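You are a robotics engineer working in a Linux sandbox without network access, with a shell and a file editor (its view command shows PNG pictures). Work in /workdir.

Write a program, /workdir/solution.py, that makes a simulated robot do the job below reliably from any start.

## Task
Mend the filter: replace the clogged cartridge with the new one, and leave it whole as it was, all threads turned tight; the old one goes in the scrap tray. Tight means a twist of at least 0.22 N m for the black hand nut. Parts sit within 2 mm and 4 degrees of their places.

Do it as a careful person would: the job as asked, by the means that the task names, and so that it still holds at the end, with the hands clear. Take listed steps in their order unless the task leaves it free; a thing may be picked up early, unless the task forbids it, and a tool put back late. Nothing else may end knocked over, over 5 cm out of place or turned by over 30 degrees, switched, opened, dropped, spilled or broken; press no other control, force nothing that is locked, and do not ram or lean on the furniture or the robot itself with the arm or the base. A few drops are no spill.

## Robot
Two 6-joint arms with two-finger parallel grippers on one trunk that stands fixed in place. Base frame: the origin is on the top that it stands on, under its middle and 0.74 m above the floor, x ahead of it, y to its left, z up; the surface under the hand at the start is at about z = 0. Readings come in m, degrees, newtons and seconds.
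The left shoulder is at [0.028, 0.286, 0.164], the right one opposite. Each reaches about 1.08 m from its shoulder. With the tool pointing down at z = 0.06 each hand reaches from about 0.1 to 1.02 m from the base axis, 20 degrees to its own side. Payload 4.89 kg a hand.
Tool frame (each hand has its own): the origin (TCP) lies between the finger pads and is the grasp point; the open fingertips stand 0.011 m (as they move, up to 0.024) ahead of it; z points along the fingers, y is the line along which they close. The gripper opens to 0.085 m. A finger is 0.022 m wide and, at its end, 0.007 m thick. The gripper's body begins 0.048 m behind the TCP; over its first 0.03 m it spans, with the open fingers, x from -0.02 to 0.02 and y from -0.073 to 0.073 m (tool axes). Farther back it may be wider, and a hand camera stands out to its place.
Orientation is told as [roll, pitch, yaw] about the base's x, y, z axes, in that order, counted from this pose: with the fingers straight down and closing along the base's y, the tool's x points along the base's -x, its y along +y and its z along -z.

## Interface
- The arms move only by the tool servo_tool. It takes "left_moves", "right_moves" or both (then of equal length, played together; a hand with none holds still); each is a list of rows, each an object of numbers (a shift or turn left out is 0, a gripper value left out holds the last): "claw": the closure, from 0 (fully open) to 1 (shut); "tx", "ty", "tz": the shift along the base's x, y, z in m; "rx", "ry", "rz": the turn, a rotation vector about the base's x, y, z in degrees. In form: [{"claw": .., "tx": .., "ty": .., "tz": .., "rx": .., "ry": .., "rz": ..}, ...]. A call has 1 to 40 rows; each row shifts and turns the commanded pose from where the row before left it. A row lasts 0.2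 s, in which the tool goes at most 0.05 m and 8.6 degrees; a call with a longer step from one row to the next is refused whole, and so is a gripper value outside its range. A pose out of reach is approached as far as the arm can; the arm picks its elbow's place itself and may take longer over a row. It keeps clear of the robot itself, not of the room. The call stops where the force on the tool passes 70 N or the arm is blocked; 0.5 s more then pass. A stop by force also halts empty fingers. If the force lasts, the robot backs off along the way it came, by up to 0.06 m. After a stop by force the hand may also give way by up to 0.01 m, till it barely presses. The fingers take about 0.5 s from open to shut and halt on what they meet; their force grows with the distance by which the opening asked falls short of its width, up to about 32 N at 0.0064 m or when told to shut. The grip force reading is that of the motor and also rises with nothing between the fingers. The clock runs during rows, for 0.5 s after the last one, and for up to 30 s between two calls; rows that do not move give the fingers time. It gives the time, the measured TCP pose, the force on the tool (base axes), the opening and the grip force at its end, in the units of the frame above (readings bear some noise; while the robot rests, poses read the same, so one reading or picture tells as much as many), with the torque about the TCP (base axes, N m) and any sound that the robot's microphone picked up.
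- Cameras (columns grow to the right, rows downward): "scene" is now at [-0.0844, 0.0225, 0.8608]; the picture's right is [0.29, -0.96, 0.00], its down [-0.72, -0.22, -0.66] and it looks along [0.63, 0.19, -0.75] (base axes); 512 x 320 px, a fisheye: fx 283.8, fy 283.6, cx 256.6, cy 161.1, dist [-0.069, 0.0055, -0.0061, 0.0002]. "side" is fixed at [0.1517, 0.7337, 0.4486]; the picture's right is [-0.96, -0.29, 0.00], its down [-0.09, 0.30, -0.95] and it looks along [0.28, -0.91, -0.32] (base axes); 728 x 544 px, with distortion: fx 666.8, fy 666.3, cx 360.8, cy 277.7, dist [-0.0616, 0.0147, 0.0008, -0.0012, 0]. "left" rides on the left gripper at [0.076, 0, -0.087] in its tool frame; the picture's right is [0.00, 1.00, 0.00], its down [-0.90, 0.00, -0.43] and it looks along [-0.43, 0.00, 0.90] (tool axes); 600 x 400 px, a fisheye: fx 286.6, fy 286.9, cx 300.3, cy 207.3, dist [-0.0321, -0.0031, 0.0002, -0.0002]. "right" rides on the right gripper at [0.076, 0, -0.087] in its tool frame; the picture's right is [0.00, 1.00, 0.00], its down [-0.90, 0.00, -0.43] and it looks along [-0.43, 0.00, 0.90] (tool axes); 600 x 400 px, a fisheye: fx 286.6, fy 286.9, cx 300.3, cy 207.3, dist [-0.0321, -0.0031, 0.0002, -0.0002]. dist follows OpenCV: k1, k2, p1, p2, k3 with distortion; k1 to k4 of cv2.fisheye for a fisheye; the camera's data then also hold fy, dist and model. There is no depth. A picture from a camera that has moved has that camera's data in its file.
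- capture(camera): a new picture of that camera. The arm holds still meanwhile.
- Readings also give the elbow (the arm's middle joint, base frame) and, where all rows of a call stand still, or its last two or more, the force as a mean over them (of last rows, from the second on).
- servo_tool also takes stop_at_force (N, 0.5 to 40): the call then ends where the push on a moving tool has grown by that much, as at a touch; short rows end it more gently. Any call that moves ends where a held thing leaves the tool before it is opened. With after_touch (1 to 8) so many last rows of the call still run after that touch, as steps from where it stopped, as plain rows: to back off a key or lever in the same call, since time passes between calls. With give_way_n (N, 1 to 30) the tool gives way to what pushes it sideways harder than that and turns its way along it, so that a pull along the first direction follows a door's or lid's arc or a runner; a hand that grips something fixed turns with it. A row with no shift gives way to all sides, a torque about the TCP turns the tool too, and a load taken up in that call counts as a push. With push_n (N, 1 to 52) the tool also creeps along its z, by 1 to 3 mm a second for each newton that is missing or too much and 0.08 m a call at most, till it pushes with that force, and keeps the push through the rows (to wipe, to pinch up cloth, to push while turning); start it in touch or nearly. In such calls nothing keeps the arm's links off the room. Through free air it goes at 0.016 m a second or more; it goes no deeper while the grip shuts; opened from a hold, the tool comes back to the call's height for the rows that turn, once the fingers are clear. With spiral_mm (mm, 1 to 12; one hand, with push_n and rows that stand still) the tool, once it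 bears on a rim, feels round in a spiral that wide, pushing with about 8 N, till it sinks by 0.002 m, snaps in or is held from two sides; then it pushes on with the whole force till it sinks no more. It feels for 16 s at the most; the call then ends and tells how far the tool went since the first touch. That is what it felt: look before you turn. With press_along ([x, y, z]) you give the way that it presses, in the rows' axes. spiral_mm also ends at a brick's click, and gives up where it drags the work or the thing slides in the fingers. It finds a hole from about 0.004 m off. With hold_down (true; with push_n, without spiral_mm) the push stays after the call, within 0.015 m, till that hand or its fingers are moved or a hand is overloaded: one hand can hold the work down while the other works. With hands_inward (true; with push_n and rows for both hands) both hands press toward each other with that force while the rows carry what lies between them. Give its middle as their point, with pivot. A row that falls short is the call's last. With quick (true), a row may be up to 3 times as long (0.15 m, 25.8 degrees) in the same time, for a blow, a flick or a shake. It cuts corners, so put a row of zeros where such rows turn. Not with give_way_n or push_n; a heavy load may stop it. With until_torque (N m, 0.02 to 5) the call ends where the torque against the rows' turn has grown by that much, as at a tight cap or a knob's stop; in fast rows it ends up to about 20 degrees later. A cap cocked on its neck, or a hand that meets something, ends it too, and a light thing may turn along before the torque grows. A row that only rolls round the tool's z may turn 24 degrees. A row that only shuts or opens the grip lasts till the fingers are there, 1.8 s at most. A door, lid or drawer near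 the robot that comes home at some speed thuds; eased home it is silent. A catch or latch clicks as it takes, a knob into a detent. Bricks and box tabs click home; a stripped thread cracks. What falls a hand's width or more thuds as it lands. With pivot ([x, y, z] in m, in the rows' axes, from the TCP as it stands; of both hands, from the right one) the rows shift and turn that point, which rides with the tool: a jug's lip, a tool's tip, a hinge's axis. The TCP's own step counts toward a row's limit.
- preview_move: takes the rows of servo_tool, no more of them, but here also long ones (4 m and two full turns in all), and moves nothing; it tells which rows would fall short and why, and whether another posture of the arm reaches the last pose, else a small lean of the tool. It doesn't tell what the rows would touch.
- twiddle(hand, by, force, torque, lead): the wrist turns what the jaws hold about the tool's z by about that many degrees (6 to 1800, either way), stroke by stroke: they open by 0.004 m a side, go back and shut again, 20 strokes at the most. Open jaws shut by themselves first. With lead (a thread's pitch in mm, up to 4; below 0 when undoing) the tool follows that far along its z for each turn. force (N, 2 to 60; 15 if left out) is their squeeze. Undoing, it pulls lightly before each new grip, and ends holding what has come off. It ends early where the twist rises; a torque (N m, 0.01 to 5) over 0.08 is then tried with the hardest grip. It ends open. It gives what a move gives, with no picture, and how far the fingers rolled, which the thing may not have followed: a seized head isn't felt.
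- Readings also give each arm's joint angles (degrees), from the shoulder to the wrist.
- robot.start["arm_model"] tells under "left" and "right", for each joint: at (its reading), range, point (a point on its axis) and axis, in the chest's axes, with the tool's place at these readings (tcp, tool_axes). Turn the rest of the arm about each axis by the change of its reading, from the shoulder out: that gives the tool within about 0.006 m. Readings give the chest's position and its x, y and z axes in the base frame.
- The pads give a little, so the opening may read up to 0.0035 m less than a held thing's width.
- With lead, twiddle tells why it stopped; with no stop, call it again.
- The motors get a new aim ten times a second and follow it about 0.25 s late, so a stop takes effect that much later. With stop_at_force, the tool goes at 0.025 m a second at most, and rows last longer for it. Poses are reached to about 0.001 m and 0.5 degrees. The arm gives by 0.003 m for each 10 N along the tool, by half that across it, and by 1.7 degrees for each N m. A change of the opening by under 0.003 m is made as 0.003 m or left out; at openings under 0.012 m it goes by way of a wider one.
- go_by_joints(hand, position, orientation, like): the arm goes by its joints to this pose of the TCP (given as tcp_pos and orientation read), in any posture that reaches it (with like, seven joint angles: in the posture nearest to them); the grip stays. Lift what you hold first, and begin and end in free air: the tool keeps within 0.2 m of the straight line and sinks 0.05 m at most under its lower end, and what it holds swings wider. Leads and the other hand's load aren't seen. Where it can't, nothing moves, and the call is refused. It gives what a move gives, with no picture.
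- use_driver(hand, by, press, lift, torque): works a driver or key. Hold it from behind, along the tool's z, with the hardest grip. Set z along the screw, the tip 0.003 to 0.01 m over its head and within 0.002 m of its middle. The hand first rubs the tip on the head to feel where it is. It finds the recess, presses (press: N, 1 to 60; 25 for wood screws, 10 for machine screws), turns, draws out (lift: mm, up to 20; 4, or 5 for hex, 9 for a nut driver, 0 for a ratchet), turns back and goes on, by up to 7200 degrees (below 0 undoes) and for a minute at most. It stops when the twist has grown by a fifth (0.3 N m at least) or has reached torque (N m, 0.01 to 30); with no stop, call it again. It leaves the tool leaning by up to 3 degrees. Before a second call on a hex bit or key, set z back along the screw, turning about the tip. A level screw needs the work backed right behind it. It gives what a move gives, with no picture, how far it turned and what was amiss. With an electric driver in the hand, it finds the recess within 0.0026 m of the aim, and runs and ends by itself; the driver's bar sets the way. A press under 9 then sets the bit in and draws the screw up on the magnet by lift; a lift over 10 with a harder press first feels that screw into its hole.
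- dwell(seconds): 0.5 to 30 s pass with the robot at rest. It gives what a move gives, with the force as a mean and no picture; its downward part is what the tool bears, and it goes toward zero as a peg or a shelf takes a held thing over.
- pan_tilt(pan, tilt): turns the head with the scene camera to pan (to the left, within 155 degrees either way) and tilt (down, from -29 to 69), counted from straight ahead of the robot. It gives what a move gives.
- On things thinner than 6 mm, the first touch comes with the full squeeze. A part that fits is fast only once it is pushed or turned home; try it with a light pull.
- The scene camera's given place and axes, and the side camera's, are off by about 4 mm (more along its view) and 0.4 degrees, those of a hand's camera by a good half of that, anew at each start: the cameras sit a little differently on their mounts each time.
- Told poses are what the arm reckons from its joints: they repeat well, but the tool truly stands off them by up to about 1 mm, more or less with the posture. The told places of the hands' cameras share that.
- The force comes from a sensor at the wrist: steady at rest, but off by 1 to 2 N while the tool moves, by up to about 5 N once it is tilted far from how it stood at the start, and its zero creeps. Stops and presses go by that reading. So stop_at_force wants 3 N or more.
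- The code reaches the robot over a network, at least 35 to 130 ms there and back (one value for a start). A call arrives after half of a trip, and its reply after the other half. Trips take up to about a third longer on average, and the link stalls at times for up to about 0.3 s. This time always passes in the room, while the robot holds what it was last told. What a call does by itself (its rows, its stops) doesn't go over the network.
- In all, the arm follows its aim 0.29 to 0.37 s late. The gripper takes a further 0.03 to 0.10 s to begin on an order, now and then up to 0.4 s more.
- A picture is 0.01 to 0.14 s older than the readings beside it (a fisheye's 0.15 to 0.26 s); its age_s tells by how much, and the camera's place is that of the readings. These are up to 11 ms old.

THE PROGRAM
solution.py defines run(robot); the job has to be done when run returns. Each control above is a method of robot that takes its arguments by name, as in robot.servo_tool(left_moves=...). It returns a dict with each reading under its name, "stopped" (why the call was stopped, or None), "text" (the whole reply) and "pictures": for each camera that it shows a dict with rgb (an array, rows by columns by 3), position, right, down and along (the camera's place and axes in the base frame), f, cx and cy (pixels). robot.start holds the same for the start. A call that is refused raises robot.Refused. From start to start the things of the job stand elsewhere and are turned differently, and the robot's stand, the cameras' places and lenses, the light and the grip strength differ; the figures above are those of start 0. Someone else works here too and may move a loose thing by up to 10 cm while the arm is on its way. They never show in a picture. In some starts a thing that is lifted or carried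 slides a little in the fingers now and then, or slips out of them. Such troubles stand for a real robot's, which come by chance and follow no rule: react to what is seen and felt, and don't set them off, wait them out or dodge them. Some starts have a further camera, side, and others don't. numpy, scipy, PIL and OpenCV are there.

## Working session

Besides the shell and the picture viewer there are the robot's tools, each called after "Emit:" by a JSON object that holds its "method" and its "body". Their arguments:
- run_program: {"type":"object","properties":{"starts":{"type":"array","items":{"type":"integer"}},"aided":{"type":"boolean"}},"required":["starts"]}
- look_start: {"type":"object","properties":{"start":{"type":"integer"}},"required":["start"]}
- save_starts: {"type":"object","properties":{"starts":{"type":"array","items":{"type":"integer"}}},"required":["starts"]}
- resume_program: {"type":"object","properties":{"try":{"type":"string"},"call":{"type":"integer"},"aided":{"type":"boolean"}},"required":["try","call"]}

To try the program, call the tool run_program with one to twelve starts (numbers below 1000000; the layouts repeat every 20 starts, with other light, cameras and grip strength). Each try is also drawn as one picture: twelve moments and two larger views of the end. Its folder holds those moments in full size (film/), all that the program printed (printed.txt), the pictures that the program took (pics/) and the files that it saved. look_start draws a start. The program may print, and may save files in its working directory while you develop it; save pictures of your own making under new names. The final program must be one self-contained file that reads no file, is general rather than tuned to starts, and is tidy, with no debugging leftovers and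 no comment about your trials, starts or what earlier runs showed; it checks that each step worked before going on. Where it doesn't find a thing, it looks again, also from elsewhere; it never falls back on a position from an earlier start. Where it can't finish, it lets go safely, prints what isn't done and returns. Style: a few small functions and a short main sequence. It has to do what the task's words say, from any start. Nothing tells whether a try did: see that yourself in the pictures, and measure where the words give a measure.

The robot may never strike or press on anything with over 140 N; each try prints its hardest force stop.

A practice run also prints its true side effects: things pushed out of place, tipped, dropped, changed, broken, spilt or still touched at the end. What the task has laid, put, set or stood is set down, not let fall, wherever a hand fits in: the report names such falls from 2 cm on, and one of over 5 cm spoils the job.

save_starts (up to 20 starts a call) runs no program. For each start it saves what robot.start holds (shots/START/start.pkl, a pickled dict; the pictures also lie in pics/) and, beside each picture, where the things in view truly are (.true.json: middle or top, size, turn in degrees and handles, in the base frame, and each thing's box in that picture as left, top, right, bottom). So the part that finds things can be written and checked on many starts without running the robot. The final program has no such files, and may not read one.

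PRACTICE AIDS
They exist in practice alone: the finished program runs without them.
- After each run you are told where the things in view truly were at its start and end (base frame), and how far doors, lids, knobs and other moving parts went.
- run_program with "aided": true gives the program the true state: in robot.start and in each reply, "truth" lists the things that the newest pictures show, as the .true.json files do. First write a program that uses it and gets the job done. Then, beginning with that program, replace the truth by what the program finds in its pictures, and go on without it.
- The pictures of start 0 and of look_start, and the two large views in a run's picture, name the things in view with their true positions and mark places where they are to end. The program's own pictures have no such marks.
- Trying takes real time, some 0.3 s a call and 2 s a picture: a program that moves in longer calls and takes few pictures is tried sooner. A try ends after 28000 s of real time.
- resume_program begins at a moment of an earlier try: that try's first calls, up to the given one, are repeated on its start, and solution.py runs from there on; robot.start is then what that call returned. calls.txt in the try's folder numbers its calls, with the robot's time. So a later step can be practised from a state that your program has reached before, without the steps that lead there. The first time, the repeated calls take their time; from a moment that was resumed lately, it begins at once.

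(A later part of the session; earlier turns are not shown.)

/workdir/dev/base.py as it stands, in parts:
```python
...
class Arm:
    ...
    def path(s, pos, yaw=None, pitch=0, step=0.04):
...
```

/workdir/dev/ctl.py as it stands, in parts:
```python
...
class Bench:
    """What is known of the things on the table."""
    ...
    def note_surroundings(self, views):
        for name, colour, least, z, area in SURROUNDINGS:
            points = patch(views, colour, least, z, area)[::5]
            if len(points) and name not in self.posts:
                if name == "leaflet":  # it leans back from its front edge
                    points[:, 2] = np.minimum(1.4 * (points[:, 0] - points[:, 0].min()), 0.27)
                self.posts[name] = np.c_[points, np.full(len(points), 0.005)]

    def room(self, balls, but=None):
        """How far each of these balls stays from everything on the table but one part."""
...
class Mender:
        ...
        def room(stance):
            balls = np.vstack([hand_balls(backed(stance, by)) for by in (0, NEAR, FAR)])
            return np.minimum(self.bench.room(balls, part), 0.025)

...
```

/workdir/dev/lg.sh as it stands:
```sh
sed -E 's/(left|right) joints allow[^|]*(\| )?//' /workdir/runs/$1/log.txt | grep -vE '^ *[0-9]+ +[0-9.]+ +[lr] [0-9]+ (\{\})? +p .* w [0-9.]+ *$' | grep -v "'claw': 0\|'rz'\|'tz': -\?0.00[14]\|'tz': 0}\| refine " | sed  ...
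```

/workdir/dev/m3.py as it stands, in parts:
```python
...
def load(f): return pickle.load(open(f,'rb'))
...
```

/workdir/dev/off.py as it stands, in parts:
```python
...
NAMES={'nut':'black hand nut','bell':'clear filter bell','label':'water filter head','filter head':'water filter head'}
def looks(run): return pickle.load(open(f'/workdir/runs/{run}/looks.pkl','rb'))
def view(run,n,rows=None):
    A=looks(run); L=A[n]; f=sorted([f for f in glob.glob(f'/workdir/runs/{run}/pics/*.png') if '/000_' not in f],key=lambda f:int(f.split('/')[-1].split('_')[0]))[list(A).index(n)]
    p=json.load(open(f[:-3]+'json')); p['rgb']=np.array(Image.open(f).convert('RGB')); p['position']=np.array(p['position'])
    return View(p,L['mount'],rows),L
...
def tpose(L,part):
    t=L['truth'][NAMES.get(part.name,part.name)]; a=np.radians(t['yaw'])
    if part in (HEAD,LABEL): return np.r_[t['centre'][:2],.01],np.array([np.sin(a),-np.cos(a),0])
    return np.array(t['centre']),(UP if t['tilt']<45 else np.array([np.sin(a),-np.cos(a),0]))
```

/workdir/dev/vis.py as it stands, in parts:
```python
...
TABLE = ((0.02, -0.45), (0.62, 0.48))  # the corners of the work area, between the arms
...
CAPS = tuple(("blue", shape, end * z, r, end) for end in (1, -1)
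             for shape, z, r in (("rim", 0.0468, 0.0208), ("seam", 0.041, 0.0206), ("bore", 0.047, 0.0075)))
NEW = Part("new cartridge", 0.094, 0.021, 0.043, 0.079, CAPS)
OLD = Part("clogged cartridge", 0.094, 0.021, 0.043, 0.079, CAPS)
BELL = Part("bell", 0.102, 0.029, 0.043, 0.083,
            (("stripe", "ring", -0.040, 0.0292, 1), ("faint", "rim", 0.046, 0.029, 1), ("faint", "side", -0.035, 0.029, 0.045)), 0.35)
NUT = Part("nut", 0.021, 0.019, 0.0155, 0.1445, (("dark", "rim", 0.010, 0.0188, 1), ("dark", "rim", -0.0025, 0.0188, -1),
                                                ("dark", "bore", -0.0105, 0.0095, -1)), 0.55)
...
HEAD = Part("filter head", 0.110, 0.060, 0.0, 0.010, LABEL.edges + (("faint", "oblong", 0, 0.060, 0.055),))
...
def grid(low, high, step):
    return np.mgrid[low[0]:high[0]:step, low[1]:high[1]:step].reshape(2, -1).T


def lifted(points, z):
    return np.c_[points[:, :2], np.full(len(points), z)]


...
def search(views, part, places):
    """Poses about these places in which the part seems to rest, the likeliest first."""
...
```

```bash
cd /workdir && python3 -c "
import pickle
s=pickle.load(open('shots/0/start.pkl','rb'))
for k in ('left','right'):
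    m=s['arm_model'][k]
    print(k, m)
"; sh dev/lg.sh 015_start11 | awk '$1>=290 && $1<=545' | grep -v "match.* 0\.[0-3][0-9] " | cut -c1-200 | head -120
```

```text
left {'at': [13.29, 13.24, 0.01, 80.36, 93.56, 89.98, 13.31], 'range': [[-170.0, 170.0], [-95.0, 112.0], [0.0, 0.0], [2.0, 164.0], [-66.0, 273.0], [-170.0, 170.0], [-175.0, 175.0]], 'point': [[0.06, 0.42, 0.0], [0.0283, 0.2857, 0.0], [0.0283, 0.2857, 0.0], [0.1532, 0.3908, 0.4137], [0.5339, 0.3009, 0.3891], [0.5047, 0.1773, 0.3891], [0.6019, 0.1543, 0.289]], 'axis': [[0.0, 0.0, -1.0], [0.2299, 0.9732, 0.0], [0.0, 0.0, 0.0], [0.2299, 0.9732, 0.0], [-0.2299, -0.9732, 0.0], [0.9732, -0.2299, -0.0007], [0.0007, 0.0002, 1.0]], 'slides': [False, False, False, False, False, False, False], 'tcp': [0.6018, 0.1542, 0.147], 'tool_axes': [[-1.0, -0.0003, 0.0007], [-0.0003, 1.0, -0.0002], [-0.0007, -0.0002, -1.0]]}
right {'at': [2.71, -1.02, 0.0, 93.89, 92.93, 90.0, 2.73], 'range': [[-170.0, 170.0], [-95.0, 112.0], [0.0, 0.0], [2.0, 164.0], [-66.0, 273.0], [-170.0, 170.0], [-175.0, 175.0]], 'point': [[0.06, -0.42, 0.0], [0.0535, -0.2822, 0.0], [0.0535, -0.2822, 0.0], [0.0521, -0.4134, 0.425], [0.4432, -0.3948, 0.4053], [0.4372, -0.268, 0.4053], [0.5372, -0.2632, 0.3054]], 'axis': [[0.0, 0.0, 1.0], [-0.0473, 0.9989, 0.0], [0.0, 0.0, 0.0], [-0.0473, 0.9989, 0.0], [0.0473, -0.9989, 0.0], [-0.9989, -0.0473, -0.0009], [0.0009, 0.0, -1.0]], 'slides': [False, False, False, False, False, False, False], 'tcp': [0.5373, -0.2632, 0.1634], 'tool_axes': [[-1.0, 0.0002, -0.0009], [0.0002, 1.0, 0.0], [0.0009, 0.0, -1.0]]}
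 292 491.5 r 8 saf6 p [289.3 290.3 98.8] [-0.1, 0.0, 0.1] F [0.6, -0.2, 0.3] w 0.0848 
 294 492.5 match new cartridge 0.79 [290.1 290.3 55.7] ERR [ 1.1 -1.7 -1.3] tilt 0
 295 494.7 r 1 {'claw': 1} p [289.3 290.2 99.0] [-0.1, 0.0, 0.1] F [0.0, -0.3, 0.5] w 0.0416 
 295 494.7 > put_on new cartridge
 295 494.7 > over_filter
 299 502.1 r 2 {'tz': 0.03} p [312.6 208.3 290.2] [-0.1, 0.0, 6.9] F [0.2, 0.0, -0.9] w 0.0 
 299 502.1 DROP new cartridge [312.6 208.3 290.2]
 300 503.1 !! Trouble('the new cartridge slipped out of the fingers') [312.6 208.3 290.2 -0.1 0.0 6.9] 
 300 503.1 > recover
 303 507.4 > refit new cartridge
 303 507.4 > stand_up new cartridge
 303 507.4 > over_part new cartridge
 303 507.4 > survey
 309 515.3 match new cartridge 0.82 [246.5 156.7 20.8] ax (82, 0) ERR [ 1.5 -2.3 -0.2] tilt 90
 309 515.3 match new cartridge 0.75 [248.5 156.0 20.9] ax (79, 0) ERR [ 3.5 -3.0 -0.1] tilt 90
 309 515.3 match new cartridge 0.74 [243.6 156.8 20.2] ax (85, -1) ERR [-1.4 -2.2 -0.8] tilt 90
 309 515.3 search new cartridge 2 2.3s
 310 515.3 preview: (row 7: joint 3 at its end (1 is at the shoulder); short by 0.014 m an
 314 524.8 r 6 saf6 p [246.4 156.9 168.6] [-0.2, -0.1, -98.2] F [0.2, -0.3, 0.1] w 0.0853 
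 316 525.7 match new cartridge 0.97 [245.0 156.5 20.4] ax (81, 0) ERR [ 0.0 -2.5 -0.6] tilt 90
 316 525.7 > take_up new cartridge
 317 525.7 preview: (row 11: joint 3 at its end (1 is at the shoulder); short by 0.008 m a
 321 533.0 r 21 saf6 p [245.0 156.6 68.0] [0.2, 0.0, -99.1] F [0.3, -0.1, 0.2] w 0.0853 
 323 537.1 r 8 saf6 p [245.1 155.8 27.5] [-0.3, -0.1, -99.1] F [0.5, -0.2, -0.3] w 0.0853 
 325 538.0 match new cartridge 0.96 [244.8 156.5 20.5] ax (81, 0) ERR [-0.2 -2.5 -0.5] tilt 90
 326 539.6 r 1 {'claw': 1} p [245.0 155.8 27.7] [-0.3, -0.1, -99.1] F [0.3, 0.1, -0.1] w 0.0403 
 326 539.6 > set_down new cartridge
 328 539.6 preview: (row 7: the arm can't take that pose from this posture; short by 0.07 
 332 551.7 r 28 saf6 p [160.5 -99.7 58.2] [0.1, 0.1, -90.0] F [0.3, -0.4, -0.4] w 0.0403 
 334 552.6 hold new cartridge [0.93, 0.93, 0.93, 0.62, 0.18, 0.29] [-0.7 -0.0 -7.2] [57.3 0.0] -> [-0.7 -0.2 -8.3] [57.3 -0.1] | [160.2 -99.1 49.8] ax (-90, 0) ERR [ 0.2 -2.1 -1.2] tilt 90
 336 557.2 r 15 saf4 p [ 159.8 -100.4 27.8] [0.1, 0.5, -90.0] F [0.5, -0.3, -0.8] w 0.0403 TOUCH
 338 559.7 > over_part new cartridge
 339 559.7 preview: (row 4: the arm would meet the robot's body; short by 0.01 m and 4.0 d
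 343 574.7 r 29 saf6 p [159.9 -54.7 56.1] [0.4, 45.0, 90.2] F [-4.5, 3.3, 0.3] w 0.0853 
 345 575.6 match new cartridge 0.91 [ 160.1 -100.7 17.3] ax (-90, 2) ERR [ 0.1 -2.7 -2.7] tilt 90
 346 575.6 preview: (row 10: the arm would meet the robot's body; short by 0.015 m and 15.
 350 585.9 r 27 saf6 p [ 160.1 -100.9 65.8] [0.4, 0.0, 89.6] F [0.1, -0.1, -0.3] w 0.0853 
 352 586.9 match new cartridge 0.90 [159.8 -99.9 20.1] ax (-90, 0) ERR [-0.2 -1.9 0.1] tilt 90
 353 586.9 preview: (row 11: the arm would meet the robot's body; short by 0.006 m and 8.0
 357 597.5 r 29 saf6 p [160.0 -53.3 55.4] [0.4, 45.1, 90.3] F [-4.9, 3.2, 0.7] w 0.0853 
 359 598.4 match new cartridge 0.95 [ 159.9 -101.0 16.2] ax (-90, 3) ERR [-0.1 -3.0 -3.8] tilt 90
 360 598.4 preview: (row 10: the arm would meet the robot's body; short by 0.014 m and 14.
 364 608.7 r 27 saf6 p [ 160.3 -101.4 63.1] [0.0, 0.4, 90.3] F [0.1, -0.5, 0.1] w 0.0853 
 366 609.6 match new cartridge 0.94 [159.7 -99.7 19.6] ax (-90, 0) ERR [-0.3 -1.7 -0.4] tilt 90
 366 609.6 > survey
 372 620.1 match new cartridge 0.77 [161.0 -99.2 19.1] ax (90, 0) ERR [ 1.0 -1.2 -0.9] tilt 90
 372 620.1 match new cartridge 0.41 [161.9 -9.0 24.9] ax (89, 8) ERR [ 1.9 89.0 4.9] tilt 90
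 372 620.1 match new cartridge 0.69 [158.1 -99.5 18.5] ax (87, 1) ERR [-1.9 -1.5 -1.5] tilt 90
 372 620.1 search new cartridge 2 2.3s
 373 620.1 preview: (row 8: the arm would meet the robot's body; short by 0.015 m and 4.0 
 377 629.4 r 7 saf6 p [160.8 -98.8 167.2] [0.0, 0.2, 90.1] F [0.2, -0.5, -0.3] w 0.0853 
 379 630.3 match new cartridge 0.96 [160.2 -99.1 19.2] ax (90, 0) ERR [ 0.2 -1.1 -0.8] tilt 90
 379 630.3 > take_up new cartridge
 380 630.3 preview: (row 10: the arm would meet the robot's body; short by 0.005 m and 7.0
 384 637.6 r 21 saf6 p [159.8 -99.2 66.6] [0.1, -0.3, 89.6] F [0.4, 0.0, 0.1] w 0.0853 
 386 641.6 r 8 saf6 p [159.6 -98.8 27.3] [-0.3, -0.1, 89.6] F [0.3, -0.4, 0.1] w 0.0853 
 388 642.6 match new cartridge 0.92 [159.5 -99.2 19.8] ax (90, 0) ERR [-0.5 -1.2 -0.2] tilt 90
 389 644.9 r 1 {'claw': 1} p [159.6 -98.8 27.4] [-0.3, -0.2, 89.6] F [0.3, -0.1, 0.2] w 0.0403 
 389 644.9 > set_down new cartridge
 391 644.9 preview: (row 11: the arm would meet the robot's body; short by 0.007 m and 9.0
 396 648.4 hold new cartridge [0.96, 0.96, 0.96, 0.73, 0.21, 0.32] [-0.4 0.0 -7.5] [57.3 0.0] -> [-0.3 0.2 -7.7] [57.3 0.0] | [ 159.4 -100.5 51.2] ax (90, 0) ERR [-0.6 -1.5 -0.8] tilt 90
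 398 653.0 r 14 saf4 p [160.4 -99.1 27.4] [0.1, 0.2, 90.1] F [0.3, -0.5, 0.8] w 0.0403 TOUCH
 400 655.4 > over_part new cartridge
 401 655.4 preview: (row 11: the arm would meet the robot's body; short by 0.005 m and 7.0
 405 665.8 r 29 saf6 p [160.5 -54.3 55.7] [0.2, 45.1, 89.8] F [-4.8, 3.0, 0.5] w 0.0853 
 407 666.7 match new cartridge 0.95 [ 160.5 -101.4 16.1] ax (90, -3) ERR [ 0.5 -3.4 -3.9] tilt 90
 408 666.7 preview: (row 10: the arm would meet the robot's body; short by 0.015 m and 15.
 412 677.0 r 27 saf6 p [ 160.4 -101.5 65.2] [0.3, 0.0, 90.0] F [0.4, -0.1, 0.3] w 0.0853 
 414 677.9 match new cartridge 0.93 [160.0 -99.6 19.4] ax (90, 0) ERR [-0.0 -1.6 -0.6] tilt 90
 415 677.9 preview: (row 11: the arm would meet the robot's body; short by 0.006 m and 8.0
 419 688.6 r 29 saf6 p [159.7 -53.3 55.6] [0.4, 45.1, 90.1] F [-4.6, 3.2, 0.4] w 0.0853 
 421 689.5 match new cartridge 0.94 [ 160.2 -101.7 16.1] ax (91, -3) ERR [ 0.2 -3.7 -3.9] tilt 90
 422 689.5 preview: (row 10: the arm would meet the robot's body; short by 0.014 m and 14.
 426 699.7 r 27 saf6 p [ 159.8 -102.0 65.3] [0.1, 0.1, 90.7] F [0.0, -0.1, -0.3] w 0.0853 
 428 700.7 match new cartridge 0.93 [159.8 -99.8 19.6] ax (90, 0) ERR [-0.2 -1.8 -0.4] tilt 90
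 428 700.7 > survey
 434 711.2 match new cartridge 0.74 [160.9 -99.7 18.6] ax (90, 0) ERR [ 0.9 -1.7 -1.4] tilt 90
 434 711.2 match new cartridge 0.44 [161.1 -9.4 23.9] ax (89, 6) ERR [ 1.1 88.6 3.9] tilt 90
 434 711.2 match new cartridge 0.63 [157.2 -99.6 18.2] ax (87, 1) ERR [-2.8 -1.6 -1.8] tilt 90
 434 711.2 search new cartridge 2 2.5s
 435 711.2 preview: (row 8: the arm would meet the robot's body; short by 0.015 m and 4.0 
 439 720.3 r 7 saf6 p [161.4 -99.5 166.3] [0.1, 0.1, 89.9] F [0.5, -0.2, 0.4] w 0.0853 
 441 721.3 match new cartridge 0.94 [160.6 -99.1 18.8] ax (90, 0) ERR [ 0.6 -1.1 -1.2] tilt 90
 441 721.3 > take_up new cartridge
 442 721.3 preview: (row 10: the arm would meet the robot's body; short by 0.005 m and 6.0
 446 728.3 r 20 saf6 p [160.4 -99.2 66.0] [-0.2, -0.2, 90.3] F [0.1, 0.0, 0.4] w 0.0853 
 448 732.4 r 8 saf6 p [160.4 -99.1 27.2] [0.4, -0.1, 90.3] F [0.3, 0.0, -0.1] w 0.0853 
 450 733.4 match new cartridge 0.93 [159.9 -99.9 19.7] ax (90, 0) ERR [-0.1 -1.9 -0.3] tilt 90
 451 736.0 r 1 {'claw': 1} p [160.3 -99.2 27.3] [0.4, -0.1, 90.3] F [0.3, 0.0, -0.1] w 0.0403 
 451 736.0 > set_down new cartridge
 453 736.0 preview: (row 11: the arm would meet the robot's body; short by 0.006 m and 8.0
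 458 739.3 hold new cartridge [0.95, 0.95, 0.95, 0.68, 0.13, 0.31] [-1.0 0.0 -7.6] [57.3 -0.0] -> [-0.6 0.3 -7.5] [57.3 -0.0] | [159.7 -99.7 50.9] ax (90, 0) ERR [-0.3 -1.7 -1.1] tilt 90
 460 743.7 r 14 saf4 p [160.6 -99.2 27.3] [-0.2, 0.0, 89.8] F [0.5, 0.0, -0.3] w 0.0403 TOUCH
 462 746.2 > over_part new cartridge
 463 746.2 preview: (row 11: the arm would meet the robot's body; short by 0.006 m and 8.0
 467 756.7 r 29 saf6 p [160.2 -53.5 58.8] [0.4, 44.9, 90.4] F [-4.2, 3.2, 0.4] w 0.0853 
 469 757.6 match new cartridge 0.95 [ 160.7 -101.8 17.4] ax (89, -3) ERR [-0.3 -3.8 -3.6] tilt 90
 470 757.6 preview: (row 10: the arm would meet the robot's body; short by 0.015 m and 15.
 474 767.8 r 27 saf6 p [ 160.1 -101.4 65.3] [0.2, 0.1, 89.4] F [0.3, 0.1, 0.3] w 0.0853 
 476 768.8 match new cartridge 0.94 [ 160.2 -100.0 20.5] ax (90, 0) ERR [-0.8 -2.0 -0.5] tilt 90
 477 768.8 preview: (row 11: the arm would meet the robot's body; short by 0.006 m and 8.0
 481 779.4 r 29 saf6 p [161.0 -53.9 55.9] [0.3, 45.0, 89.8] F [-4.6, 2.8, 0.0] w 0.0853 
 483 780.4 match new cartridge 0.93 [ 160.5 -101.6 17.1] ax (90, -3) ERR [-0.5 -3.6 -3.9] tilt 90
 484 780.4 preview: (row 10: the arm would meet the robot's body; short by 0.015 m and 15.
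 488 790.6 r 27 saf6 p [ 160.4 -101.4 66.0] [0.2, 0.1, 89.5] F [0.5, -0.1, -0.1] w 0.0853 
 490 791.6 match new cartridge 0.93 [ 160.0 -100.1 20.3] ax (90, 0) ERR [-1.0 -2.1 -0.7] tilt 90
 490 791.6 > survey
 496 802.2 match new cartridge 0.74 [ 161.3 -100.1 19.3] ax (90, 0) ERR [ 0.3 -2.1 -1.7] tilt 90
 496 802.2 match new cartridge 0.41 [162.3 -9.6 24.7] ax (89, 7) ERR [ 1.3 88.4 3.7] tilt 90
 496 802.2 match new cartridge 0.65 [ 157.9 -100.4 18.6] ax (86, 0) ERR [-3.1 -2.4 -2.4] tilt 90
 496 802.2 search new cartridge 2 2.6s
 497 802.2 preview: (row 8: the arm would meet the robot's body; short by 0.016 m and 4.0 
 501 812.0 r 7 saf6 p [161.1 -99.8 167.7] [0.1, -0.1, 89.8] F [0.4, -0.6, 0.0] w 0.0853 
 503 812.9 match new cartridge 0.97 [160.9 -99.5 19.3] ax (90, 1) ERR [-0.1 -1.5 -1.7] tilt 90
 503 812.9 > take_up new cartridge
 504 812.9 preview: (row 10: the arm would meet the robot's body; short by 0.005 m and 7.0
 508 823.1 r 29 saf6 p [160.9 -53.0 55.7] [0.0, 45.1, 89.6] F [-4.6, 2.9, 0.4] w 0.0853 
 510 827.3 r 9 saf6 p [160.9 -82.5 27.7] [0.0, 45.1, 90.1] F [-5.1, 3.2, 0.4] w 0.0853 
 512 828.3 match new cartridge 0.91 [ 160.3 -100.3 20.0] ax (90, 0) ERR [-0.7 -2.3 -1.0] tilt 90
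 513 830.5 r 1 {'claw': 1} p [160.8 -82.5 27.8] [0.0, 45.1, 90.1] F [-4.8, 2.9, 0.7] w 0.0403 
```

```bash
cd /workdir && grep -n "preview" runs/015_start6/log.txt | sed -E 's/.*preview: //' | sed -E 's/[0-9.]+/N/g' | sort | uniq -c; for r in runs/015*; do echo $r; cat $r/printed.txt | cut -c1-90 | uniq -c | head -20; done
```

```text
      2 (row N: the arm can't take that pose from this posture; short by N
      2 (row N: the arm would meet the other arm; short by N m and N d
     13 (row N: the arm would meet the other arm; short by N m and N de
      4 (row N: the arm would meet the other arm; short by N m and N deg
      4 (row N: the arm would meet the robot's body; short by N m and N
      4 (row N: the arm would meet the robot's body; short by N m and N 
runs/015_start11
      1 DROP clogged cartridge
      1 Setback: the clogged cartridge slipped out of the fingers.
      1 Setback: the right hand fell short of its aim.
      1 DROP new cartridge
      1 Setback: the new cartridge slipped out of the fingers.
      1 DROP bell
      1 Setback: the bell slipped out of the fingers.
      1 DROP nut
      1 Setback: the nut slipped out of the fingers.
      1 The nut took a twist of 0.39 N m.
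      1 The filter is mended.
runs/015_start13
      1 DROP nut
      1 Setback: the nut slipped out of the fingers.
      1 DROP bell
      1 Setback: the bell slipped out of the fingers.
      1 DROP clogged cartridge
      1 Setback: the clogged cartridge slipped out of the fingers.
      1 DROP new cartridge
      1 Setback: the new cartridge slipped out of the fingers.
      1 Setback: the nut is not between the fingers.
      1 The nut took a twist of 0.38 N m.
      1 The filter is mended.
runs/015_start14
      1 DROP clogged cartridge
      1 Setback: the clogged cartridge slipped out of the fingers.
      2 Setback: the right hand fell short of its aim.
      1 DROP new cartridge
      1 Setback: the new cartridge slipped out of the fingers.
      1 DROP bell
      1 Setback: the bell slipped out of the fingers.
      1 DROP nut
      1 Setback: the nut slipped out of the fingers.
      1 Setback: the nut is not on the filter.
      6 Setback: the left hand fell short of its aim.
      1 Not done: screw the nut tight; make sure that the clogged cartridge is still in the tray.
runs/015_start17
      1 DROP bell
      1 Setback: the bell slipped out of the fingers.
      1 Setback: the left hand fell short of its aim.
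      1 DROP clogged cartridge
      1 Setback: the clogged cartridge slipped out of the fingers.
      1 Setback: the clogged cartridge is nowhere to be seen within reach.
      1 Setback: the clogged cartridge is not on the filter.
      1 Setback: the clogged cartridge is nowhere to be seen within reach.
      1 Setback: the clogged cartridge is not on the filter.
      1 Setback: the clogged cartridge is nowhere to be seen within reach.
      1 Setback: the clogged cartridge is not on the filter.
      1 Setback: the clogged cartridge is nowhere to be seen within reach.
      1 Not done: put the clogged cartridge in the scrap tray; fit the new cartridge; put the bell
runs/015_start19
      1 DROP clogged cartridge
      1 Setback: the clogged cartridge slipped out of the fingers.
      1 Setback: the clogged cartridge is nowhere to be seen within reach.
      1 Setback: the fingers missed the clogged cartridge.
      1 Setback: the clogged cartridge is nowhere to be seen within reach.
      1 Setback: the fingers missed the clogged cartridge.
      1 Setback: the clogged cartridge is nowhere to be seen within reach.
      1 Setback: the fingers missed the clogged cartridge.
      1 Setback: the clogged cartridge is nowhere to be seen within reach.
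      1 Not done: put the clogged cartridge in the scrap tray; fit the new cartridge; put the bell
runs/015_start3
      1 DROP clogged cartridge
      1 Setback: the clogged cartridge slipped out of the fingers.
      1 Setback: the clogged cartridge is nowhere to be seen within reach.
      1 Setback: the clogged cartridge is not on the filter.
      1 Setback: the clogged cartridge is nowhere to be seen within reach.
      1 Setback: the clogged cartridge is not on the filter.
      1 Setback: the clogged cartridge is nowhere to be seen within reach.
      1 Setback: the clogged cartridge is not on the filter.
      1 Setback: the clogged cartridge is nowhere to be seen within reach.
      1 Not done: put the clogged cartridge in the scrap tray; fit the new cartridge; put the bell
runs/015_start6
      1 DROP bell
      1 Setback: the bell slipped out of the fingers.
      1 Setback: the fingers missed the bell.
      1 Setback: the right hand fell short of its aim.
      1 Setback: the fingers missed the bell.
      1 Setback: the right hand fell short of its aim.
      3 Setback: the fingers missed the bell.
      1 Not done: take the bell off; put the clogged cartridge in the scrap tray; fit the new cart
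runs/015_start9
      1 DROP clogged cartridge
      1 Setback: the clogged cartridge slipped out of the fingers.
      1 Setback: the clogged cartridge is nowhere to be seen within reach.
      1 Setback: the clogged cartridge is not on the filter.
      1 Setback: the clogged cartridge is nowhere to be seen within reach.
      1 Setback: the clogged cartridge is not on the filter.
      1 Setback: the clogged cartridge is nowhere to be seen within reach.
      1 Setback: the clogged cartridge is not on the filter.
      1 Setback: the clogged cartridge is nowhere to be seen within reach.
      1 Not done: put the clogged cartridge in the scrap tray; fit the new cartridge; put the bell
```

```bash
cd /workdir && for r in 014_start45 015_start11 015_start14 015_start17 015_start6; do echo == $r; sh dev/lg.sh $r | grep -B6 "fell short" | cut -c1-210 | head -24; done
```

```text
== 014_start45
 114 217.6 l 1 saf6 p [333.5 95.3 167.5] [0.0, 0.1, 172.5] F [-0.3, 0.1, -0.3] w 0.0596 
 115 219.2 l 1 {'claw': 1} p [333.5 95.0 167.8] [0.1, 0.1, 172.5] F [-0.7, -3.5, 2.3] w 0.0376 
 118 224.8 l 3 {'tz': 0.003} p [333.5 95.4 171.3] [0.1, 0.2, 124.7] F [0.3, 0.3, -0.7] w 0.0376 
 119 225.7 l 1 {'claw': 1} p [333.5 95.4 171.2] [0.1, 0.2, 124.7] F [0.5, 0.2, -0.3] w 0.0376 
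 120 227.4 > set_down nut
 123 234.6 l 29 saf6 p [181.5 1.0 124.4] [0.2, 0.2, 119.4] F [-0.1, 0.1, 0.0] w 0.0376 left hand out of reach, approached as far as the arm can: row 16 (row 16: joint 6 at its end (1 is at the shoulder); short 
 123 234.6 !! Trouble('the left hand fell short of its aim') [181.5 1.0 124.4 0.2 0.2 119.4] 
 123 234.6 > recover
 124 236.3 > set_down nut
 127 240.6 l 14 saf6 p [182.1 1.1 95.4] [0.2, 0.2, 119.9] F [0.4, 0.4, -0.4] w 0.0376 left hand out of reach, approached as far as the arm can: row 7 (row 7: joint 6 at its end (1 is at the shoulder); short by 
 127 240.6 !! Trouble('the left hand fell short of its aim') [182.1 1.1 95.4 0.2 0.2 119.9] 
 127 240.6 > recover
 128 242.3 > set_down nut
 131 248.0 l 8 saf6 p [181.8 1.2 66.1] [0.3, 0.2, 119.4] F [-0.3, 0.4, -0.2] w 0.0376 left hand out of reach, approached as far as the arm can: row 7 (row 7: joint 6 at its end (1 is at the shoulder); short by 
 131 248.0 !! Trouble('the left hand fell short of its aim') [181.8 1.2 66.1 0.3 0.2 119.4] 
== 015_start11
 195 338.2 match clogged cartridge 0.73 [439.0 -67.1 22.8] ax (6, 1) ERR [ 1.0 -2.1 2.8] tilt 90
 195 338.2 match clogged cartridge 0.75 [439.2 -68.7 22.6] ax (-176, 0) ERR [ 1.2 -3.7 2.6] tilt 90
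 195 338.2 match clogged cartridge 0.73 [439.0 -67.1 22.7] ax (6, 1) ERR [ 1.0 -2.1 2.7] tilt 90
 195 338.2 match clogged cartridge 0.43 [350.1 -77.0 21.9] ax (8, 1) ERR [-87.9 -12.0 1.9] tilt 90
 195 338.2 search clogged cartridge 2 2.6s
 198 349.9 r 18 saf6 p [572.4 -59.1 127.7] [-0.1, 55.0, 4.0] F [-1.8, 4.6, 0.2] w 0.0853 TOUCH
 198 349.9 !! Trouble('the right hand fell short of its aim') [572.4 -59.1 127.7 -0.1 55.0 4.0] 
== 015_start14
 178 308.7 match clogged cartridge 0.90 [ 421.5 -127.2 20.6] ax (39, -1) ERR [-0.5 -1.2 -0.4] tilt 90
 178 308.7 match clogged cartridge 0.74 [ 426.0 -135.5 23.3] ax (30, -1) ERR [ 4.0 -9.5 2.3] tilt 90
 178 308.7 match clogged cartridge 0.66 [ 428.2 -131.8 20.1] ax (48, 4) ERR [ 6.2 -5.8 -0.9] tilt 90
 178 308.7 match clogged cartridge 0.55 [480.4 -55.3 26.3] ax (64, 2) ERR [58.4 70.7 5.3] tilt 90
 178 308.7 search clogged cartridge 2 2.1s
 181 319.0 r 15 saf6 p [512.3 -52.8 139.9] [-0.1, 44.2, 39.3] F [1.2, -0.7, -1.3] w 0.0848 TOUCH
 181 319.0 !! Trouble('the right hand fell short of its aim') [512.3 -52.8 139.9 -0.1 44.2 39.3] 
--
 189 330.5 match clogged cartridge 0.90 [ 421.7 -127.2 21.7] ax (38, -1) ERR [-0.3 -1.2 0.7] tilt 90
 189 330.5 match clogged cartridge 0.72 [ 425.6 -135.0 24.6] ax (30, 0) ERR [ 3.6 -9.0 3.6] tilt 90
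 189 330.5 match clogged cartridge 0.63 [ 416.6 -121.2 18.9] ax (43, -2) ERR [-5.4 4.8 -2.1] tilt 90
 189 330.5 match clogged cartridge 0.00 [ 352.5 -181.8 22.9] ax (40, 0) ERR [-69.5 -55.8 1.9] tilt 90
 189 330.5 search clogged cartridge 1 2.2s
 192 341.2 r 14 saf6 p [513.4 -54.2 135.0] [-0.2, 44.6, 38.3] F [0.4, -0.4, 0.3] w 0.0848 TOUCH
 192 341.2 !! Trouble('the right hand fell short of its aim') [513.4 -54.2 135.0 -0.2 44.6 38.3] 
--
 462 783.0 match nut 0.67 [538.9 108.9 20.9] ax (-165, -2) ERR [209.9 294.9 9.9] tilt 0
 462 783.0 search nut 3 9.7s
 463 783.0 preview: (row 2: the arm would meet the other arm; short by 0.05 m and 14.0 deg
   ... 2 previews
 464 783.0 > change_arms
 465 794.9 l 29 p [ 201.5 -102.3 209.0] [-0.1, 42.4, -147.1] F [1.8, -2.5, 0.9] w 0.0852 left hand out of reach, approached as far as the arm can: row 3 (row 3: the arm would meet the other arm; short by 0.023 
 465 794.9 !! Trouble('the left hand fell short of its aim') [ 201.5 -102.3 209.0 -0.1 42.4 -147.1] 
 465 794.9 > recover
== 015_start17
 199 321.6 match bell 0.29 [212.5 1.2 31.7] ax (-153, 2) ERR [ 72.5 -119.8 -19.3] tilt 0
 199 321.6 > change_arms
 200 326.9 > change_arms
 202 328.5 preview: (row 5: joint 3 at its end (1 is at the shoulder); short by 0.015 m an
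   ... 2 previews
 206 335.5 l 5 saf6 p [598.0 4.3 190.7] [0.5, 54.8, -89.7] F [0.0, 0.8, -1.6] w 0.0853 TOUCH
 206 335.5 !! Trouble('the left hand fell short of its aim') [598.0 4.3 190.7 0.5 54.8 -89.7] 
== 015_start6
 201 328.6 preview: (row 14: the arm would meet the other arm; short by 0.009 m and 0.0 de
 205 334.8 r 8 saf6 p [253.2 312.1 26.7] [-0.2, 0.0, 175.0] F [-0.3, 0.0, 0.2] w 0.0852 
 207 335.7 match bell 0.37 [253.0 312.4 26.3] ax (-5, 0) ERR [77.0 -4.6 -2.7] tilt 90
 208 337.3 r 1 {'claw': 1} p [254.3 313.0 32.5] [-0.6, 0.5, 175.0] F [0.8, 0.3, 11.1] w 0.0 
 208 337.3 !! Trouble('the fingers missed the bell') [254.3 313.0 32.5 -0.6 0.5 175.0] 
 208 337.3 > recover
 210 340.8 !! Trouble('the right hand fell short of its aim') [253.5 311.0 66.6 -0.1 0.0 175.0] 
--
 219 347.9 preview: (row 13: the arm would meet the other arm; short by 0.006 m and 0.0 de
 223 354.3 r 9 saf6 p [252.9 312.6 25.9] [0.4, 0.0, 175.0] F [-0.6, -0.7, 0.0] w 0.0848 
 225 355.2 match bell 0.41 [253.5 312.5 26.1] ax (-4, 0) ERR [77.5 -4.5 -1.9] tilt 90
 226 357.1 r 1 {'claw': 1} p [253.3 314.0 32.4] [-0.2, 0.4, 175.0] F [-1.0, -1.0, 12.2] w 0.0 
 226 357.1 !! Trouble('the fingers missed the bell') [253.3 314.0 32.4 -0.2 0.4 175.0] 
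 226 357.1 > recover
 228 360.5 !! Trouble('the right hand fell short of its aim') [253.0 312.1 66.1 0.3 -0.1 175.0] 
```

```bash
cd /workdir && cat > dev/v1.py <<'EOF'
exec(open('/workdir/dev/off.py').read())
import os
for run in sorted(os.listdir('runs')):
    if not os.path.exists(f'runs/{run}/looks.pkl'): continue
    A=looks(run); ks=list(A); seen=set()
    for a,b in zip(ks,ks[1:]):
        if 'survey' in A[a]['by'] and 'survey' in A[b]['by'] and b-a<=3:
            T={**A[a]['truth'],**A[b]['truth']}
            d=tuple((k[:9],tuple(np.round(np.array(T[k]['centre'])*1000).astype(int).tolist()),T[k]['tilt']) for k in ('black hand nut','clear filter bell') if k in T and T[k]['centre'][2]<0.075)
            key=(d,tuple(np.round(A[a]['stance'][:2]+A[b]['stance'][:2],1)))
            if d and key not in seen: seen.add(key); print(run,a,b,np.round(A[a]['stance'][:2]*1000),np.round(A[b]['stance'][:2]*1000),d)
EOF
python3 dev/v1.py | awk '{k=$1; c[k]++; if (c[k]<=9) print}' | cut -c1-170
```

```text
008_start1 153 156 [ 260.0 -139.0] [260.0 140.0] (('black han', (222, 59, 11), 0), ('clear fil', (181, -41, 51), 0))
008_start18 150 153 [ 260.0 -140.0] [260.0 140.0] (('black han', (320, -2, 11), 0), ('clear fil', (379, -81, 51), 0))
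008_start25 165 168 [ 259.0 -140.0] [261.0 140.0] (('black han', (179, 0, 11), 0), ('clear fil', (179, -99, 51), 0))
008_start25 221 224 [420.0 100.0] [ 419.0 -100.0] (('black han', (179, 0, 11), 0), ('clear fil', (179, -99, 51), 0))
010_start2 137 140 [ 260.0 -139.0] [260.0 139.0] (('black han', (400, -21, 11), 0), ('clear fil', (400, -121, 51), 0))
014_start24 207 210 [259.0 140.0] [ 260.0 -140.0] (('black han', (358, 40, 11), 0), ('clear fil', (377, -59, 51), 0))
014_start25 147 150 [260.0 140.0] [ 260.0 -140.0] (('black han', (64, 34, 11), 180),)
015_start11 192 195 [ 260.0 -140.0] [260.0 140.0] (('black han', (201, 0, 11), 0), ('clear fil', (181, 100, 51), 0))
015_start11 686 689 [260.0 140.0] [ 260.0 -140.0] (('black han', (252, 43, 11), 0),)
015_start13 124 127 [259.0 140.0] [ 260.0 -139.0] (('black han', (276, 16, 11), 0),)
015_start13 157 160 [260.0 139.0] [ 260.0 -139.0] (('black han', (276, 16, 11), 0), ('clear fil', (419, -72, 29), 90))
015_start13 315 318 [260.0 140.0] [ 261.0 -139.0] (('black han', (276, 16, 11), 0), ('clear fil', (379, 2, 51), 0))
015_start14 175 178 [ 260.0 -140.0] [260.0 140.0] (('black han', (180, 1, 11), 0), ('clear fil', (180, -99, 51), 0))
015_start14 367 370 [ 260.0 -139.0] [260.0 139.0] (('black han', (180, 1, 11), 0), ('clear fil', (180, -100, 51), 0))
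015_start14 436 439 [ 260.0 -140.0] [259.0 140.0] (('black han', (329, -186, 11), 0),)
015_start14 459 462 [ 201.0 -103.0] [ 201.0 -103.0] (('black han', (329, -186, 11), 0),)
015_start17 152 155 [260.0 140.0] [ 260.0 -141.0] (('black han', (182, -81, 11), 0), ('clear fil', (140, 121, 51), 0))
015_start17 189 192 [420.0 100.0] [ 419.0 -100.0] (('black han', (182, -81, 11), 0), ('clear fil', (140, 121, 51), 0))
015_start17 291 294 [300.0  50.0] [340.0 259.0] (('black han', (182, -81, 11), 0), ('clear fil', (140, 121, 51), 0))
015_start17 318 321 [ 342.0 -297.0] [300.0 -50.0] (('black han', (182, -81, 11), 0), ('clear fil', (140, 121, 51), 0))
015_start19 180 183 [260.0 140.0] [ 260.0 -140.0] (('black han', (399, 0, 11), 0), ('clear fil', (399, 102, 51), 0))
015_start19 196 199 [420.0 100.0] [ 420.0 -100.0] (('black han', (399, 0, 11), 0), ('clear fil', (399, 102, 51), 0))
015_start19 199 202 [ 420.0 -100.0] [301.0  50.0] (('black han', (399, 0, 11), 0), ('clear fil', (399, 102, 51), 0))
015_start19 202 205 [301.0  50.0] [339.0 260.0] (('black han', (399, 0, 11), 0), ('clear fil', (399, 102, 51), 0))
015_start19 205 208 [339.0 260.0] [300.0 -50.0] (('black han', (399, 0, 11), 0), ('clear fil', (399, 102, 51), 0))
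015_start19 208 211 [300.0 -50.0] [ 340.0 -260.0] (('black han', (399, 0, 11), 0), ('clear fil', (399, 102, 51), 0))
015_start19 234 237 [ 260.0 -140.0] [ 420.0 -100.0] (('black han', (399, 0, 11), 0), ('clear fil', (399, 102, 51), 0))
015_start19 240 243 [420.0 100.0] [301.0  50.0] (('black han', (399, 0, 11), 0), ('clear fil', (399, 102, 51), 0))
015_start19 297 300 [ 420.0 -100.0] [300.0  51.0] (('black han', (399, 0, 11), 0), ('clear fil', (399, 102, 51), 0))
015_start3 183 186 [ 260.0 -140.0] [260.0 140.0] (('black han', (161, -101, 11), 0), ('clear fil', (120, 119, 51), 0))
015_start3 201 204 [ 420.0 -100.0] [420.0 100.0] (('black han', (161, -101, 11), 0), ('clear fil', (120, 119, 51), 0))
015_start3 213 216 [300.0  51.0] [340.0 260.0] (('black han', (161, -101, 11), 0), ('clear fil', (120, 119, 51), 0))
015_start3 231 234 [ 340.0 -260.0] [299.0 -50.0] (('black han', (161, -101, 11), 0), ('clear fil', (120, 119, 51), 0))
015_start6 158 161 [260.0 139.0] [ 260.0 -140.0] (('black han', (179, -59, 11), 0), ('clear fil', (175, 316, 29), 90))
015_start9 187 190 [ 261.0 -140.0] [259.0 140.0] (('black han', (140, -119, 11), 0), ('clear fil', (119, 122, 51), 0))
015_start9 195 198 [420.0 -99.0] [420.0 100.0] (('black han', (140, -119, 11), 0), ('clear fil', (119, 122, 51), 0))
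015_start9 203 206 [300.0  50.0] [340.0 260.0] (('black han', (140, -119, 11), 0), ('clear fil', (119, 122, 51), 0))
015_start9 211 214 [ 341.0 -260.0] [300.0 -50.0] (('black han', (140, -119, 11), 0), ('clear fil', (119, 122, 51), 0))
```

```bash
cd /workdir && nproc && cat > dev/v2.py <<'EOF'
import os; os.environ['OMP_NUM_THREADS']='1'; os.environ['OPENBLAS_NUM_THREADS']='1'
exec(open('/workdir/dev/off.py').read())
from multiprocessing import Pool
cv2.setNumThreads(1)
PARTS={'nut':NUT,'bell':BELL,'old':OLD,'new':NEW}
def cases(pref=''):
    for run in sorted(os.listdir('runs')):
        if not os.path.exists(f'runs/{run}/looks.pkl') or not run.startswith(pref): continue
        A=looks(run); ks=list(A); seen=set(); T={}
        for a,b in zip(ks,ks[1:]):
            T.update(A[a]['truth']); T.update(A[b]['truth'])
            if 'survey' in A[a]['by'] and 'survey' in A[b]['by'] and b-a<=3 and abs(A[a]['stance'][0]-A[b]['stance'][0])<.01 and abs(A[a]['stance'][1]+A[b]['stance'][1])<.01:
                for nm,part in PARTS.items():
                    t={**A[a]['truth'],**A[b]['truth']}.get(NAMES.get(part.name,part.name))
                    if t and t['centre'][2]<0.075:
                        key=(nm,tuple(np.round(t['centre'],2)),round(A[a]['stance'][0],1))
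                        if key not in seen: seen.add(key); yield run,a,b,nm,dict(T)
def one(c):
    run,a,b,nm,T=c; part=PARTS[nm]; L={'truth':T}
    views=[view(run,n,245)[0] for n in (a,b)]
    B=Bench(); B.note_surroundings(views); B.poses[HEAD]=tpose(L,HEAD); B.mounted=set()
    for p in PARTS.values():
        if NAMES.get(p.name,p.name) in T:
            if tpose(L,p)[0][2]>.075: B.mounted.add(p)
            elif p is not part: B.poses[p]=tpose(L,p)
    if hasattr(B,'vacant'): places=B.vacant()
    else:
        places=grid(*TABLE,.006); places=places[B.room(np.c_[lifted(places,.032),np.zeros(len(places))])>0]
    global resting_match
    rm=resting_match; got=[]
    def spy(*a):
        r=rm(*a); got.append(r); return r
    resting_match=spy; t=time.process_time(); res=search(views,part,places); t=time.process_time()-t; resting_match=rm
    tp=tpose(L,part); tilt=T[NAMES.get(part.name,part.name)]['tilt']
    def ok(p):
        e=abs(np.degrees(np.arccos(p[1][2]))-tilt)
        return np.linalg.norm(p[0]-tp[0])<.012 and (min(e,abs(180-e)) if part.edges is CAPS else e)<30
    rank=next((i for i,p in enumerate(res) if ok(p)),-1)
    tq=max([q for p,q in got if ok(p)],default=0); fp,fq=max([(p,q) for p,q in got if not ok(p)],key=lambda m:m[1],default=(tp,0))
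    return f"{nm:4s} {run:12s} {a:3d} {b:3d} {tp[0]*1000} t{tilt} rank {rank} true {tq:.2f} false {fq:.2f} {fp[0]*1000} az {fp[1][2]:.1f} n {len(res)} {t:.0f}s"+(' <<<' if rank else '')
if __name__=='__main__':
    cs=[c for c in cases(sys.argv[2] if len(sys.argv)>2 else '') if c[3] in sys.argv[1].split(',')]
    with Pool(8) as P: print('\n'.join(sorted(P.map(one,cs))))
EOF
time python3 dev/v2.py nut,bell
```

```text
2
Still running in the background as job /tmp/bash_jobs.1000/56e222328c0a (pid 4504).
```

```bash
cd /workdir && top -bn1 | head -15; kill -- -$(cat /tmp/bash_jobs.1000/56e222328c0a/pid); free -g
```

```text
top - 09:09:41 up  3:51,  0 users,  load average: 0.00, 0.24, 0.61
Tasks: 90 total, 1 running, 89 sleep, 0 d-sleep, 0 stopped, 0 zombie
%Cpu(s):  0.0 us,  0.0 sy,  0.0 ni, 97.6 id,  2.4 wa,  0.0 hi,  0.0 si,  0.0 st 
MiB Mem :   3984.7 total,   2346.7 free,   1726.0 used,     72.2 buff/cache     
MiB Swap:      0.0 total,      0.0 free,      0.0 used.   2258.7 avail Mem 

  PID USER      PR  NI    VIRT    RES    SHR S  %CPU  %MEM     TIME+ COMMAND
    1 root      10 -10   65424  13572  10136 S   0.0   0.3   0:44.98 process_a+
    2 root      20   0       0      0      0 S   0.0   0.0   0:00.00 kthreadd
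    3 root      20   0       0      0      0 S   0.0   0.0   0:00.00 pool_work+
    4 root       0 -20       0      0      0 I   0.0   0.0   0:00.00 kworker/R+
    5 root       0 -20       0      0      0 I   0.0   0.0   0:00.00 kworker/R+
    6 root       0 -20       0      0      0 I   0.0   0.0   0:00.00 kworker/R+
    7 root       0 -20       0      0      0 I   0.0   0.0   0:00.00 kworker/R+
    8 root       0 -20       0      0      0 I   0.0   0.0   0:00.00 kworker/R+
               total        used        free      shared  buff/cache   available
Mem:               3           0           3           0           0           3
Swap:              0           0           0
```

```bash
cd /workdir && sed -i 's/Pool(8)/Pool(2, maxtasksperchild=1)/; s/P.map(one,cs)/P.map(one,cs,1)/' dev/v2.py && time timeout 560 python3 dev/v2.py nut,bell
```

```text
bell 008_start1   153 156 [181.0 -41.0  51.0] t0 rank 0 true 0.63 false 0.48 [ 342.5 -209.4   26.3] az 0.0 n 11 10s
bell 008_start18  150 153 [379. -81.  51.] t0 rank 1 true 0.54 false 0.55 [ 435.43368711 -123.83641258   27.85593525] az -0.0 n 11 10s <<<
bell 008_start25  165 168 [179. -99.  51.] t0 rank 0 true 0.62 false 0.54 [240.15544818  81.98658913  32.21583902] az -0.2 n 12 11s
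bell 008_start25  221 224 [179. -99.  51.] t0 rank -1 true 0.00 false 0.54 [246.88647239  78.64307506  26.50826745] az 0.1 n 12 9s <<<
bell 010_start2   137 140 [ 400. -121.   51.] t0 rank 0 true 0.73 false 0.55 [ 469.80356743 -449.69660049   57.53889778] az -1.0 n 10 9s
bell 014_start24  207 210 [377. -59.  51.] t0 rank 0 true 0.60 false 0.59 [466.67773128 216.736687    51.37735588] az -1.0 n 12 10s
bell 015_start11  192 195 [181. 100.  51.] t0 rank 1 true 0.49 false 0.51 [458.11033849 145.41690106  57.00844517] az -1.0 n 12 10s <<<
bell 015_start13  157 160 [419. -72.  29.] t90 rank 0 true 0.72 false 0.59 [390.86318761   3.0439648   29.96275296] az 0.0 n 11 10s
bell 015_start13  315 318 [379.   2.  51.] t0 rank 0 true 0.62 false 0.47 [103.00885717  47.54816725  28.97743675] az 0.1 n 12 10s
bell 015_start14  175 178 [180. -99.  51.] t0 rank 1 true 0.52 false 0.54 [ 467.8756227  -452.23948235   56.90937515] az -1.0 n 12 9s <<<
bell 015_start17  152 155 [140. 121.  51.] t0 rank -1 true 0.00 false 0.42 [221.06265316  14.68186956  52.06512271] az 1.0 n 11 10s <<<
bell 015_start17  189 192 [140. 121.  51.] t0 rank -1 true 0.00 false 0.45 [211.44180955   4.03855983  32.10369029] az 0.1 n 12 10s <<<
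bell 015_start19  180 183 [399. 102.  51.] t0 rank 0 true 0.64 false 0.51 [399.37545978 102.65193068  49.01403239] az -1.0 n 11 10s
bell 015_start19  196 199 [399. 102.  51.] t0 rank 0 true 0.52 false 0.45 [239.86080722   9.93853186  31.75051279] az -0.0 n 11 10s
bell 015_start3   183 186 [120. 119.  51.] t0 rank 0 true 0.59 false 0.56 [225.52751804 -76.26451613  25.83616962] az 0.0 n 11 10s
bell 015_start3   201 204 [120. 119.  51.] t0 rank -1 true 0.00 false 0.66 [496.03383659 -33.5932399   25.82757086] az 0.2 n 12 9s <<<
bell 015_start6   158 161 [175. 316.  29.] t90 rank 0 true 0.71 false 0.56 [176.01818756 296.82014338  28.78038119] az -0.0 n 11 10s
bell 015_start9   187 190 [119. 122.  51.] t0 rank 0 true 0.49 false 0.47 [173.25710059  41.61395844  52.98969393] az 1.0 n 11 10s
bell 015_start9   195 198 [119. 122.  51.] t0 rank -1 true 0.00 false 0.47 [309.442482   -93.66121833  24.36837594] az -0.1 n 12 8s <<<
nut  008_start1   153 156 [222.0  59.0  11.0] t0 rank 0 true 0.97 false 0.70 [306.0 -11.9  20.9] az 0.0 n 4 10s
nut  008_start18  150 153 [320.  -2.  11.] t0 rank 0 true 0.99 false 0.85 [ 264.84724439 -198.67942606   20.66626496] az -0.1 n 4 10s
nut  008_start25  165 168 [179.   0.  11.] t0 rank 0 true 0.93 false 0.72 [ 199.54110746 -446.70075782   20.99147989] az -0.0 n 5 10s
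nut  008_start25  221 224 [179.   0.  11.] t0 rank -1 true 0.00 false 0.92 [530.26736441 273.61102461  25.51717269] az -0.1 n 6 10s <<<
nut  010_start2   137 140 [400. -21.  11.] t0 rank 0 true 1.00 false 0.72 [ 286.72152688 -289.26960962   19.95024212] az -0.0 n 4 10s
nut  014_start24  207 210 [358.  40.  11.] t0 rank 0 true 1.00 false 0.89 [459.8280162  166.72693195  22.80657477] az -0.1 n 5 10s
nut  014_start25  147 150 [64. 34. 11.] t180 rank 0 true 0.72 false 0.68 [ 198.49777755 -448.8689894    21.88202941] az -0.0 n 4 10s
nut  015_start11  192 195 [201.   0.  11.] t0 rank 0 true 1.00 false 0.88 [462.80664138 323.52286524  23.06236912] az -0.1 n 4 10s
nut  015_start11  686 689 [252.  43.  11.] t0 rank 0 true 0.99 false 0.68 [ 347.38021227 -453.7551824    23.51965262] az 0.0 n 4 10s
nut  015_start13  124 127 [276.  16.  11.] t0 rank 0 true 0.93 false 0.77 [ 264.23163611 -139.36091695   20.80000941] az -0.1 n 5 10s
nut  015_start14  175 178 [180.   1.  11.] t0 rank 0 true 1.00 false 0.65 [293.10069145 -54.91404564  21.51858216] az -0.1 n 6 10s
nut  015_start14  436 439 [ 329. -186.   11.] t0 rank 3 true 0.46 false 0.64 [302.24785781 -75.14609393  18.68493454] az -0.1 n 5 10s <<<
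nut  015_start17  152 155 [182. -81.  11.] t0 rank 0 true 1.00 false 0.74 [ 259.47263809 -163.80846716   26.55455167] az -0.0 n 4 10s
nut  015_start17  189 192 [182. -81.  11.] t0 rank -1 true 0.00 false 0.92 [539.88853044 272.83152998  22.46555886] az -0.0 n 4 11s <<<
nut  015_start19  180 183 [399.   0.  11.] t0 rank 0 true 1.00 false 0.58 [402.2134022    0.64001402  13.91206363] az 0.1 n 4 11s
nut  015_start19  196 199 [399.   0.  11.] t0 rank 0 true 0.99 false 0.92 [521.81291134 314.8395284   22.07801342] az 0.1 n 5 10s
nut  015_start3   183 186 [ 161. -101.   11.] t0 rank 0 true 0.96 false 0.81 [481.61858091 239.46658466  16.87841429] az 1.0 n 4 10s
nut  015_start3   201 204 [ 161. -101.   11.] t0 rank -1 true 0.00 false 0.90 [468.91390113 239.66714327  24.27326157] az 0.0 n 5 9s <<<
nut  015_start6   158 161 [179. -59.  11.] t0 rank 0 true 0.98 false 0.68 [ 128.22785282 -394.38530779   23.29738415] az -0.0 n 4 10s
nut  015_start9   187 190 [ 140. -119.   11.] t0 rank 0 true 0.98 false 0.80 [466.56027306 221.13163302  18.81214979] az 1.0 n 4 11s
nut  015_start9   195 198 [ 140. -119.   11.] t0 rank -1 true 0.00 false 0.97 [455.66270447 222.79814193  24.03392856] az 0.0 n 5 8s <<<
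real	3m36.081s
user	6m43.924s
sys	0m20.306s
```

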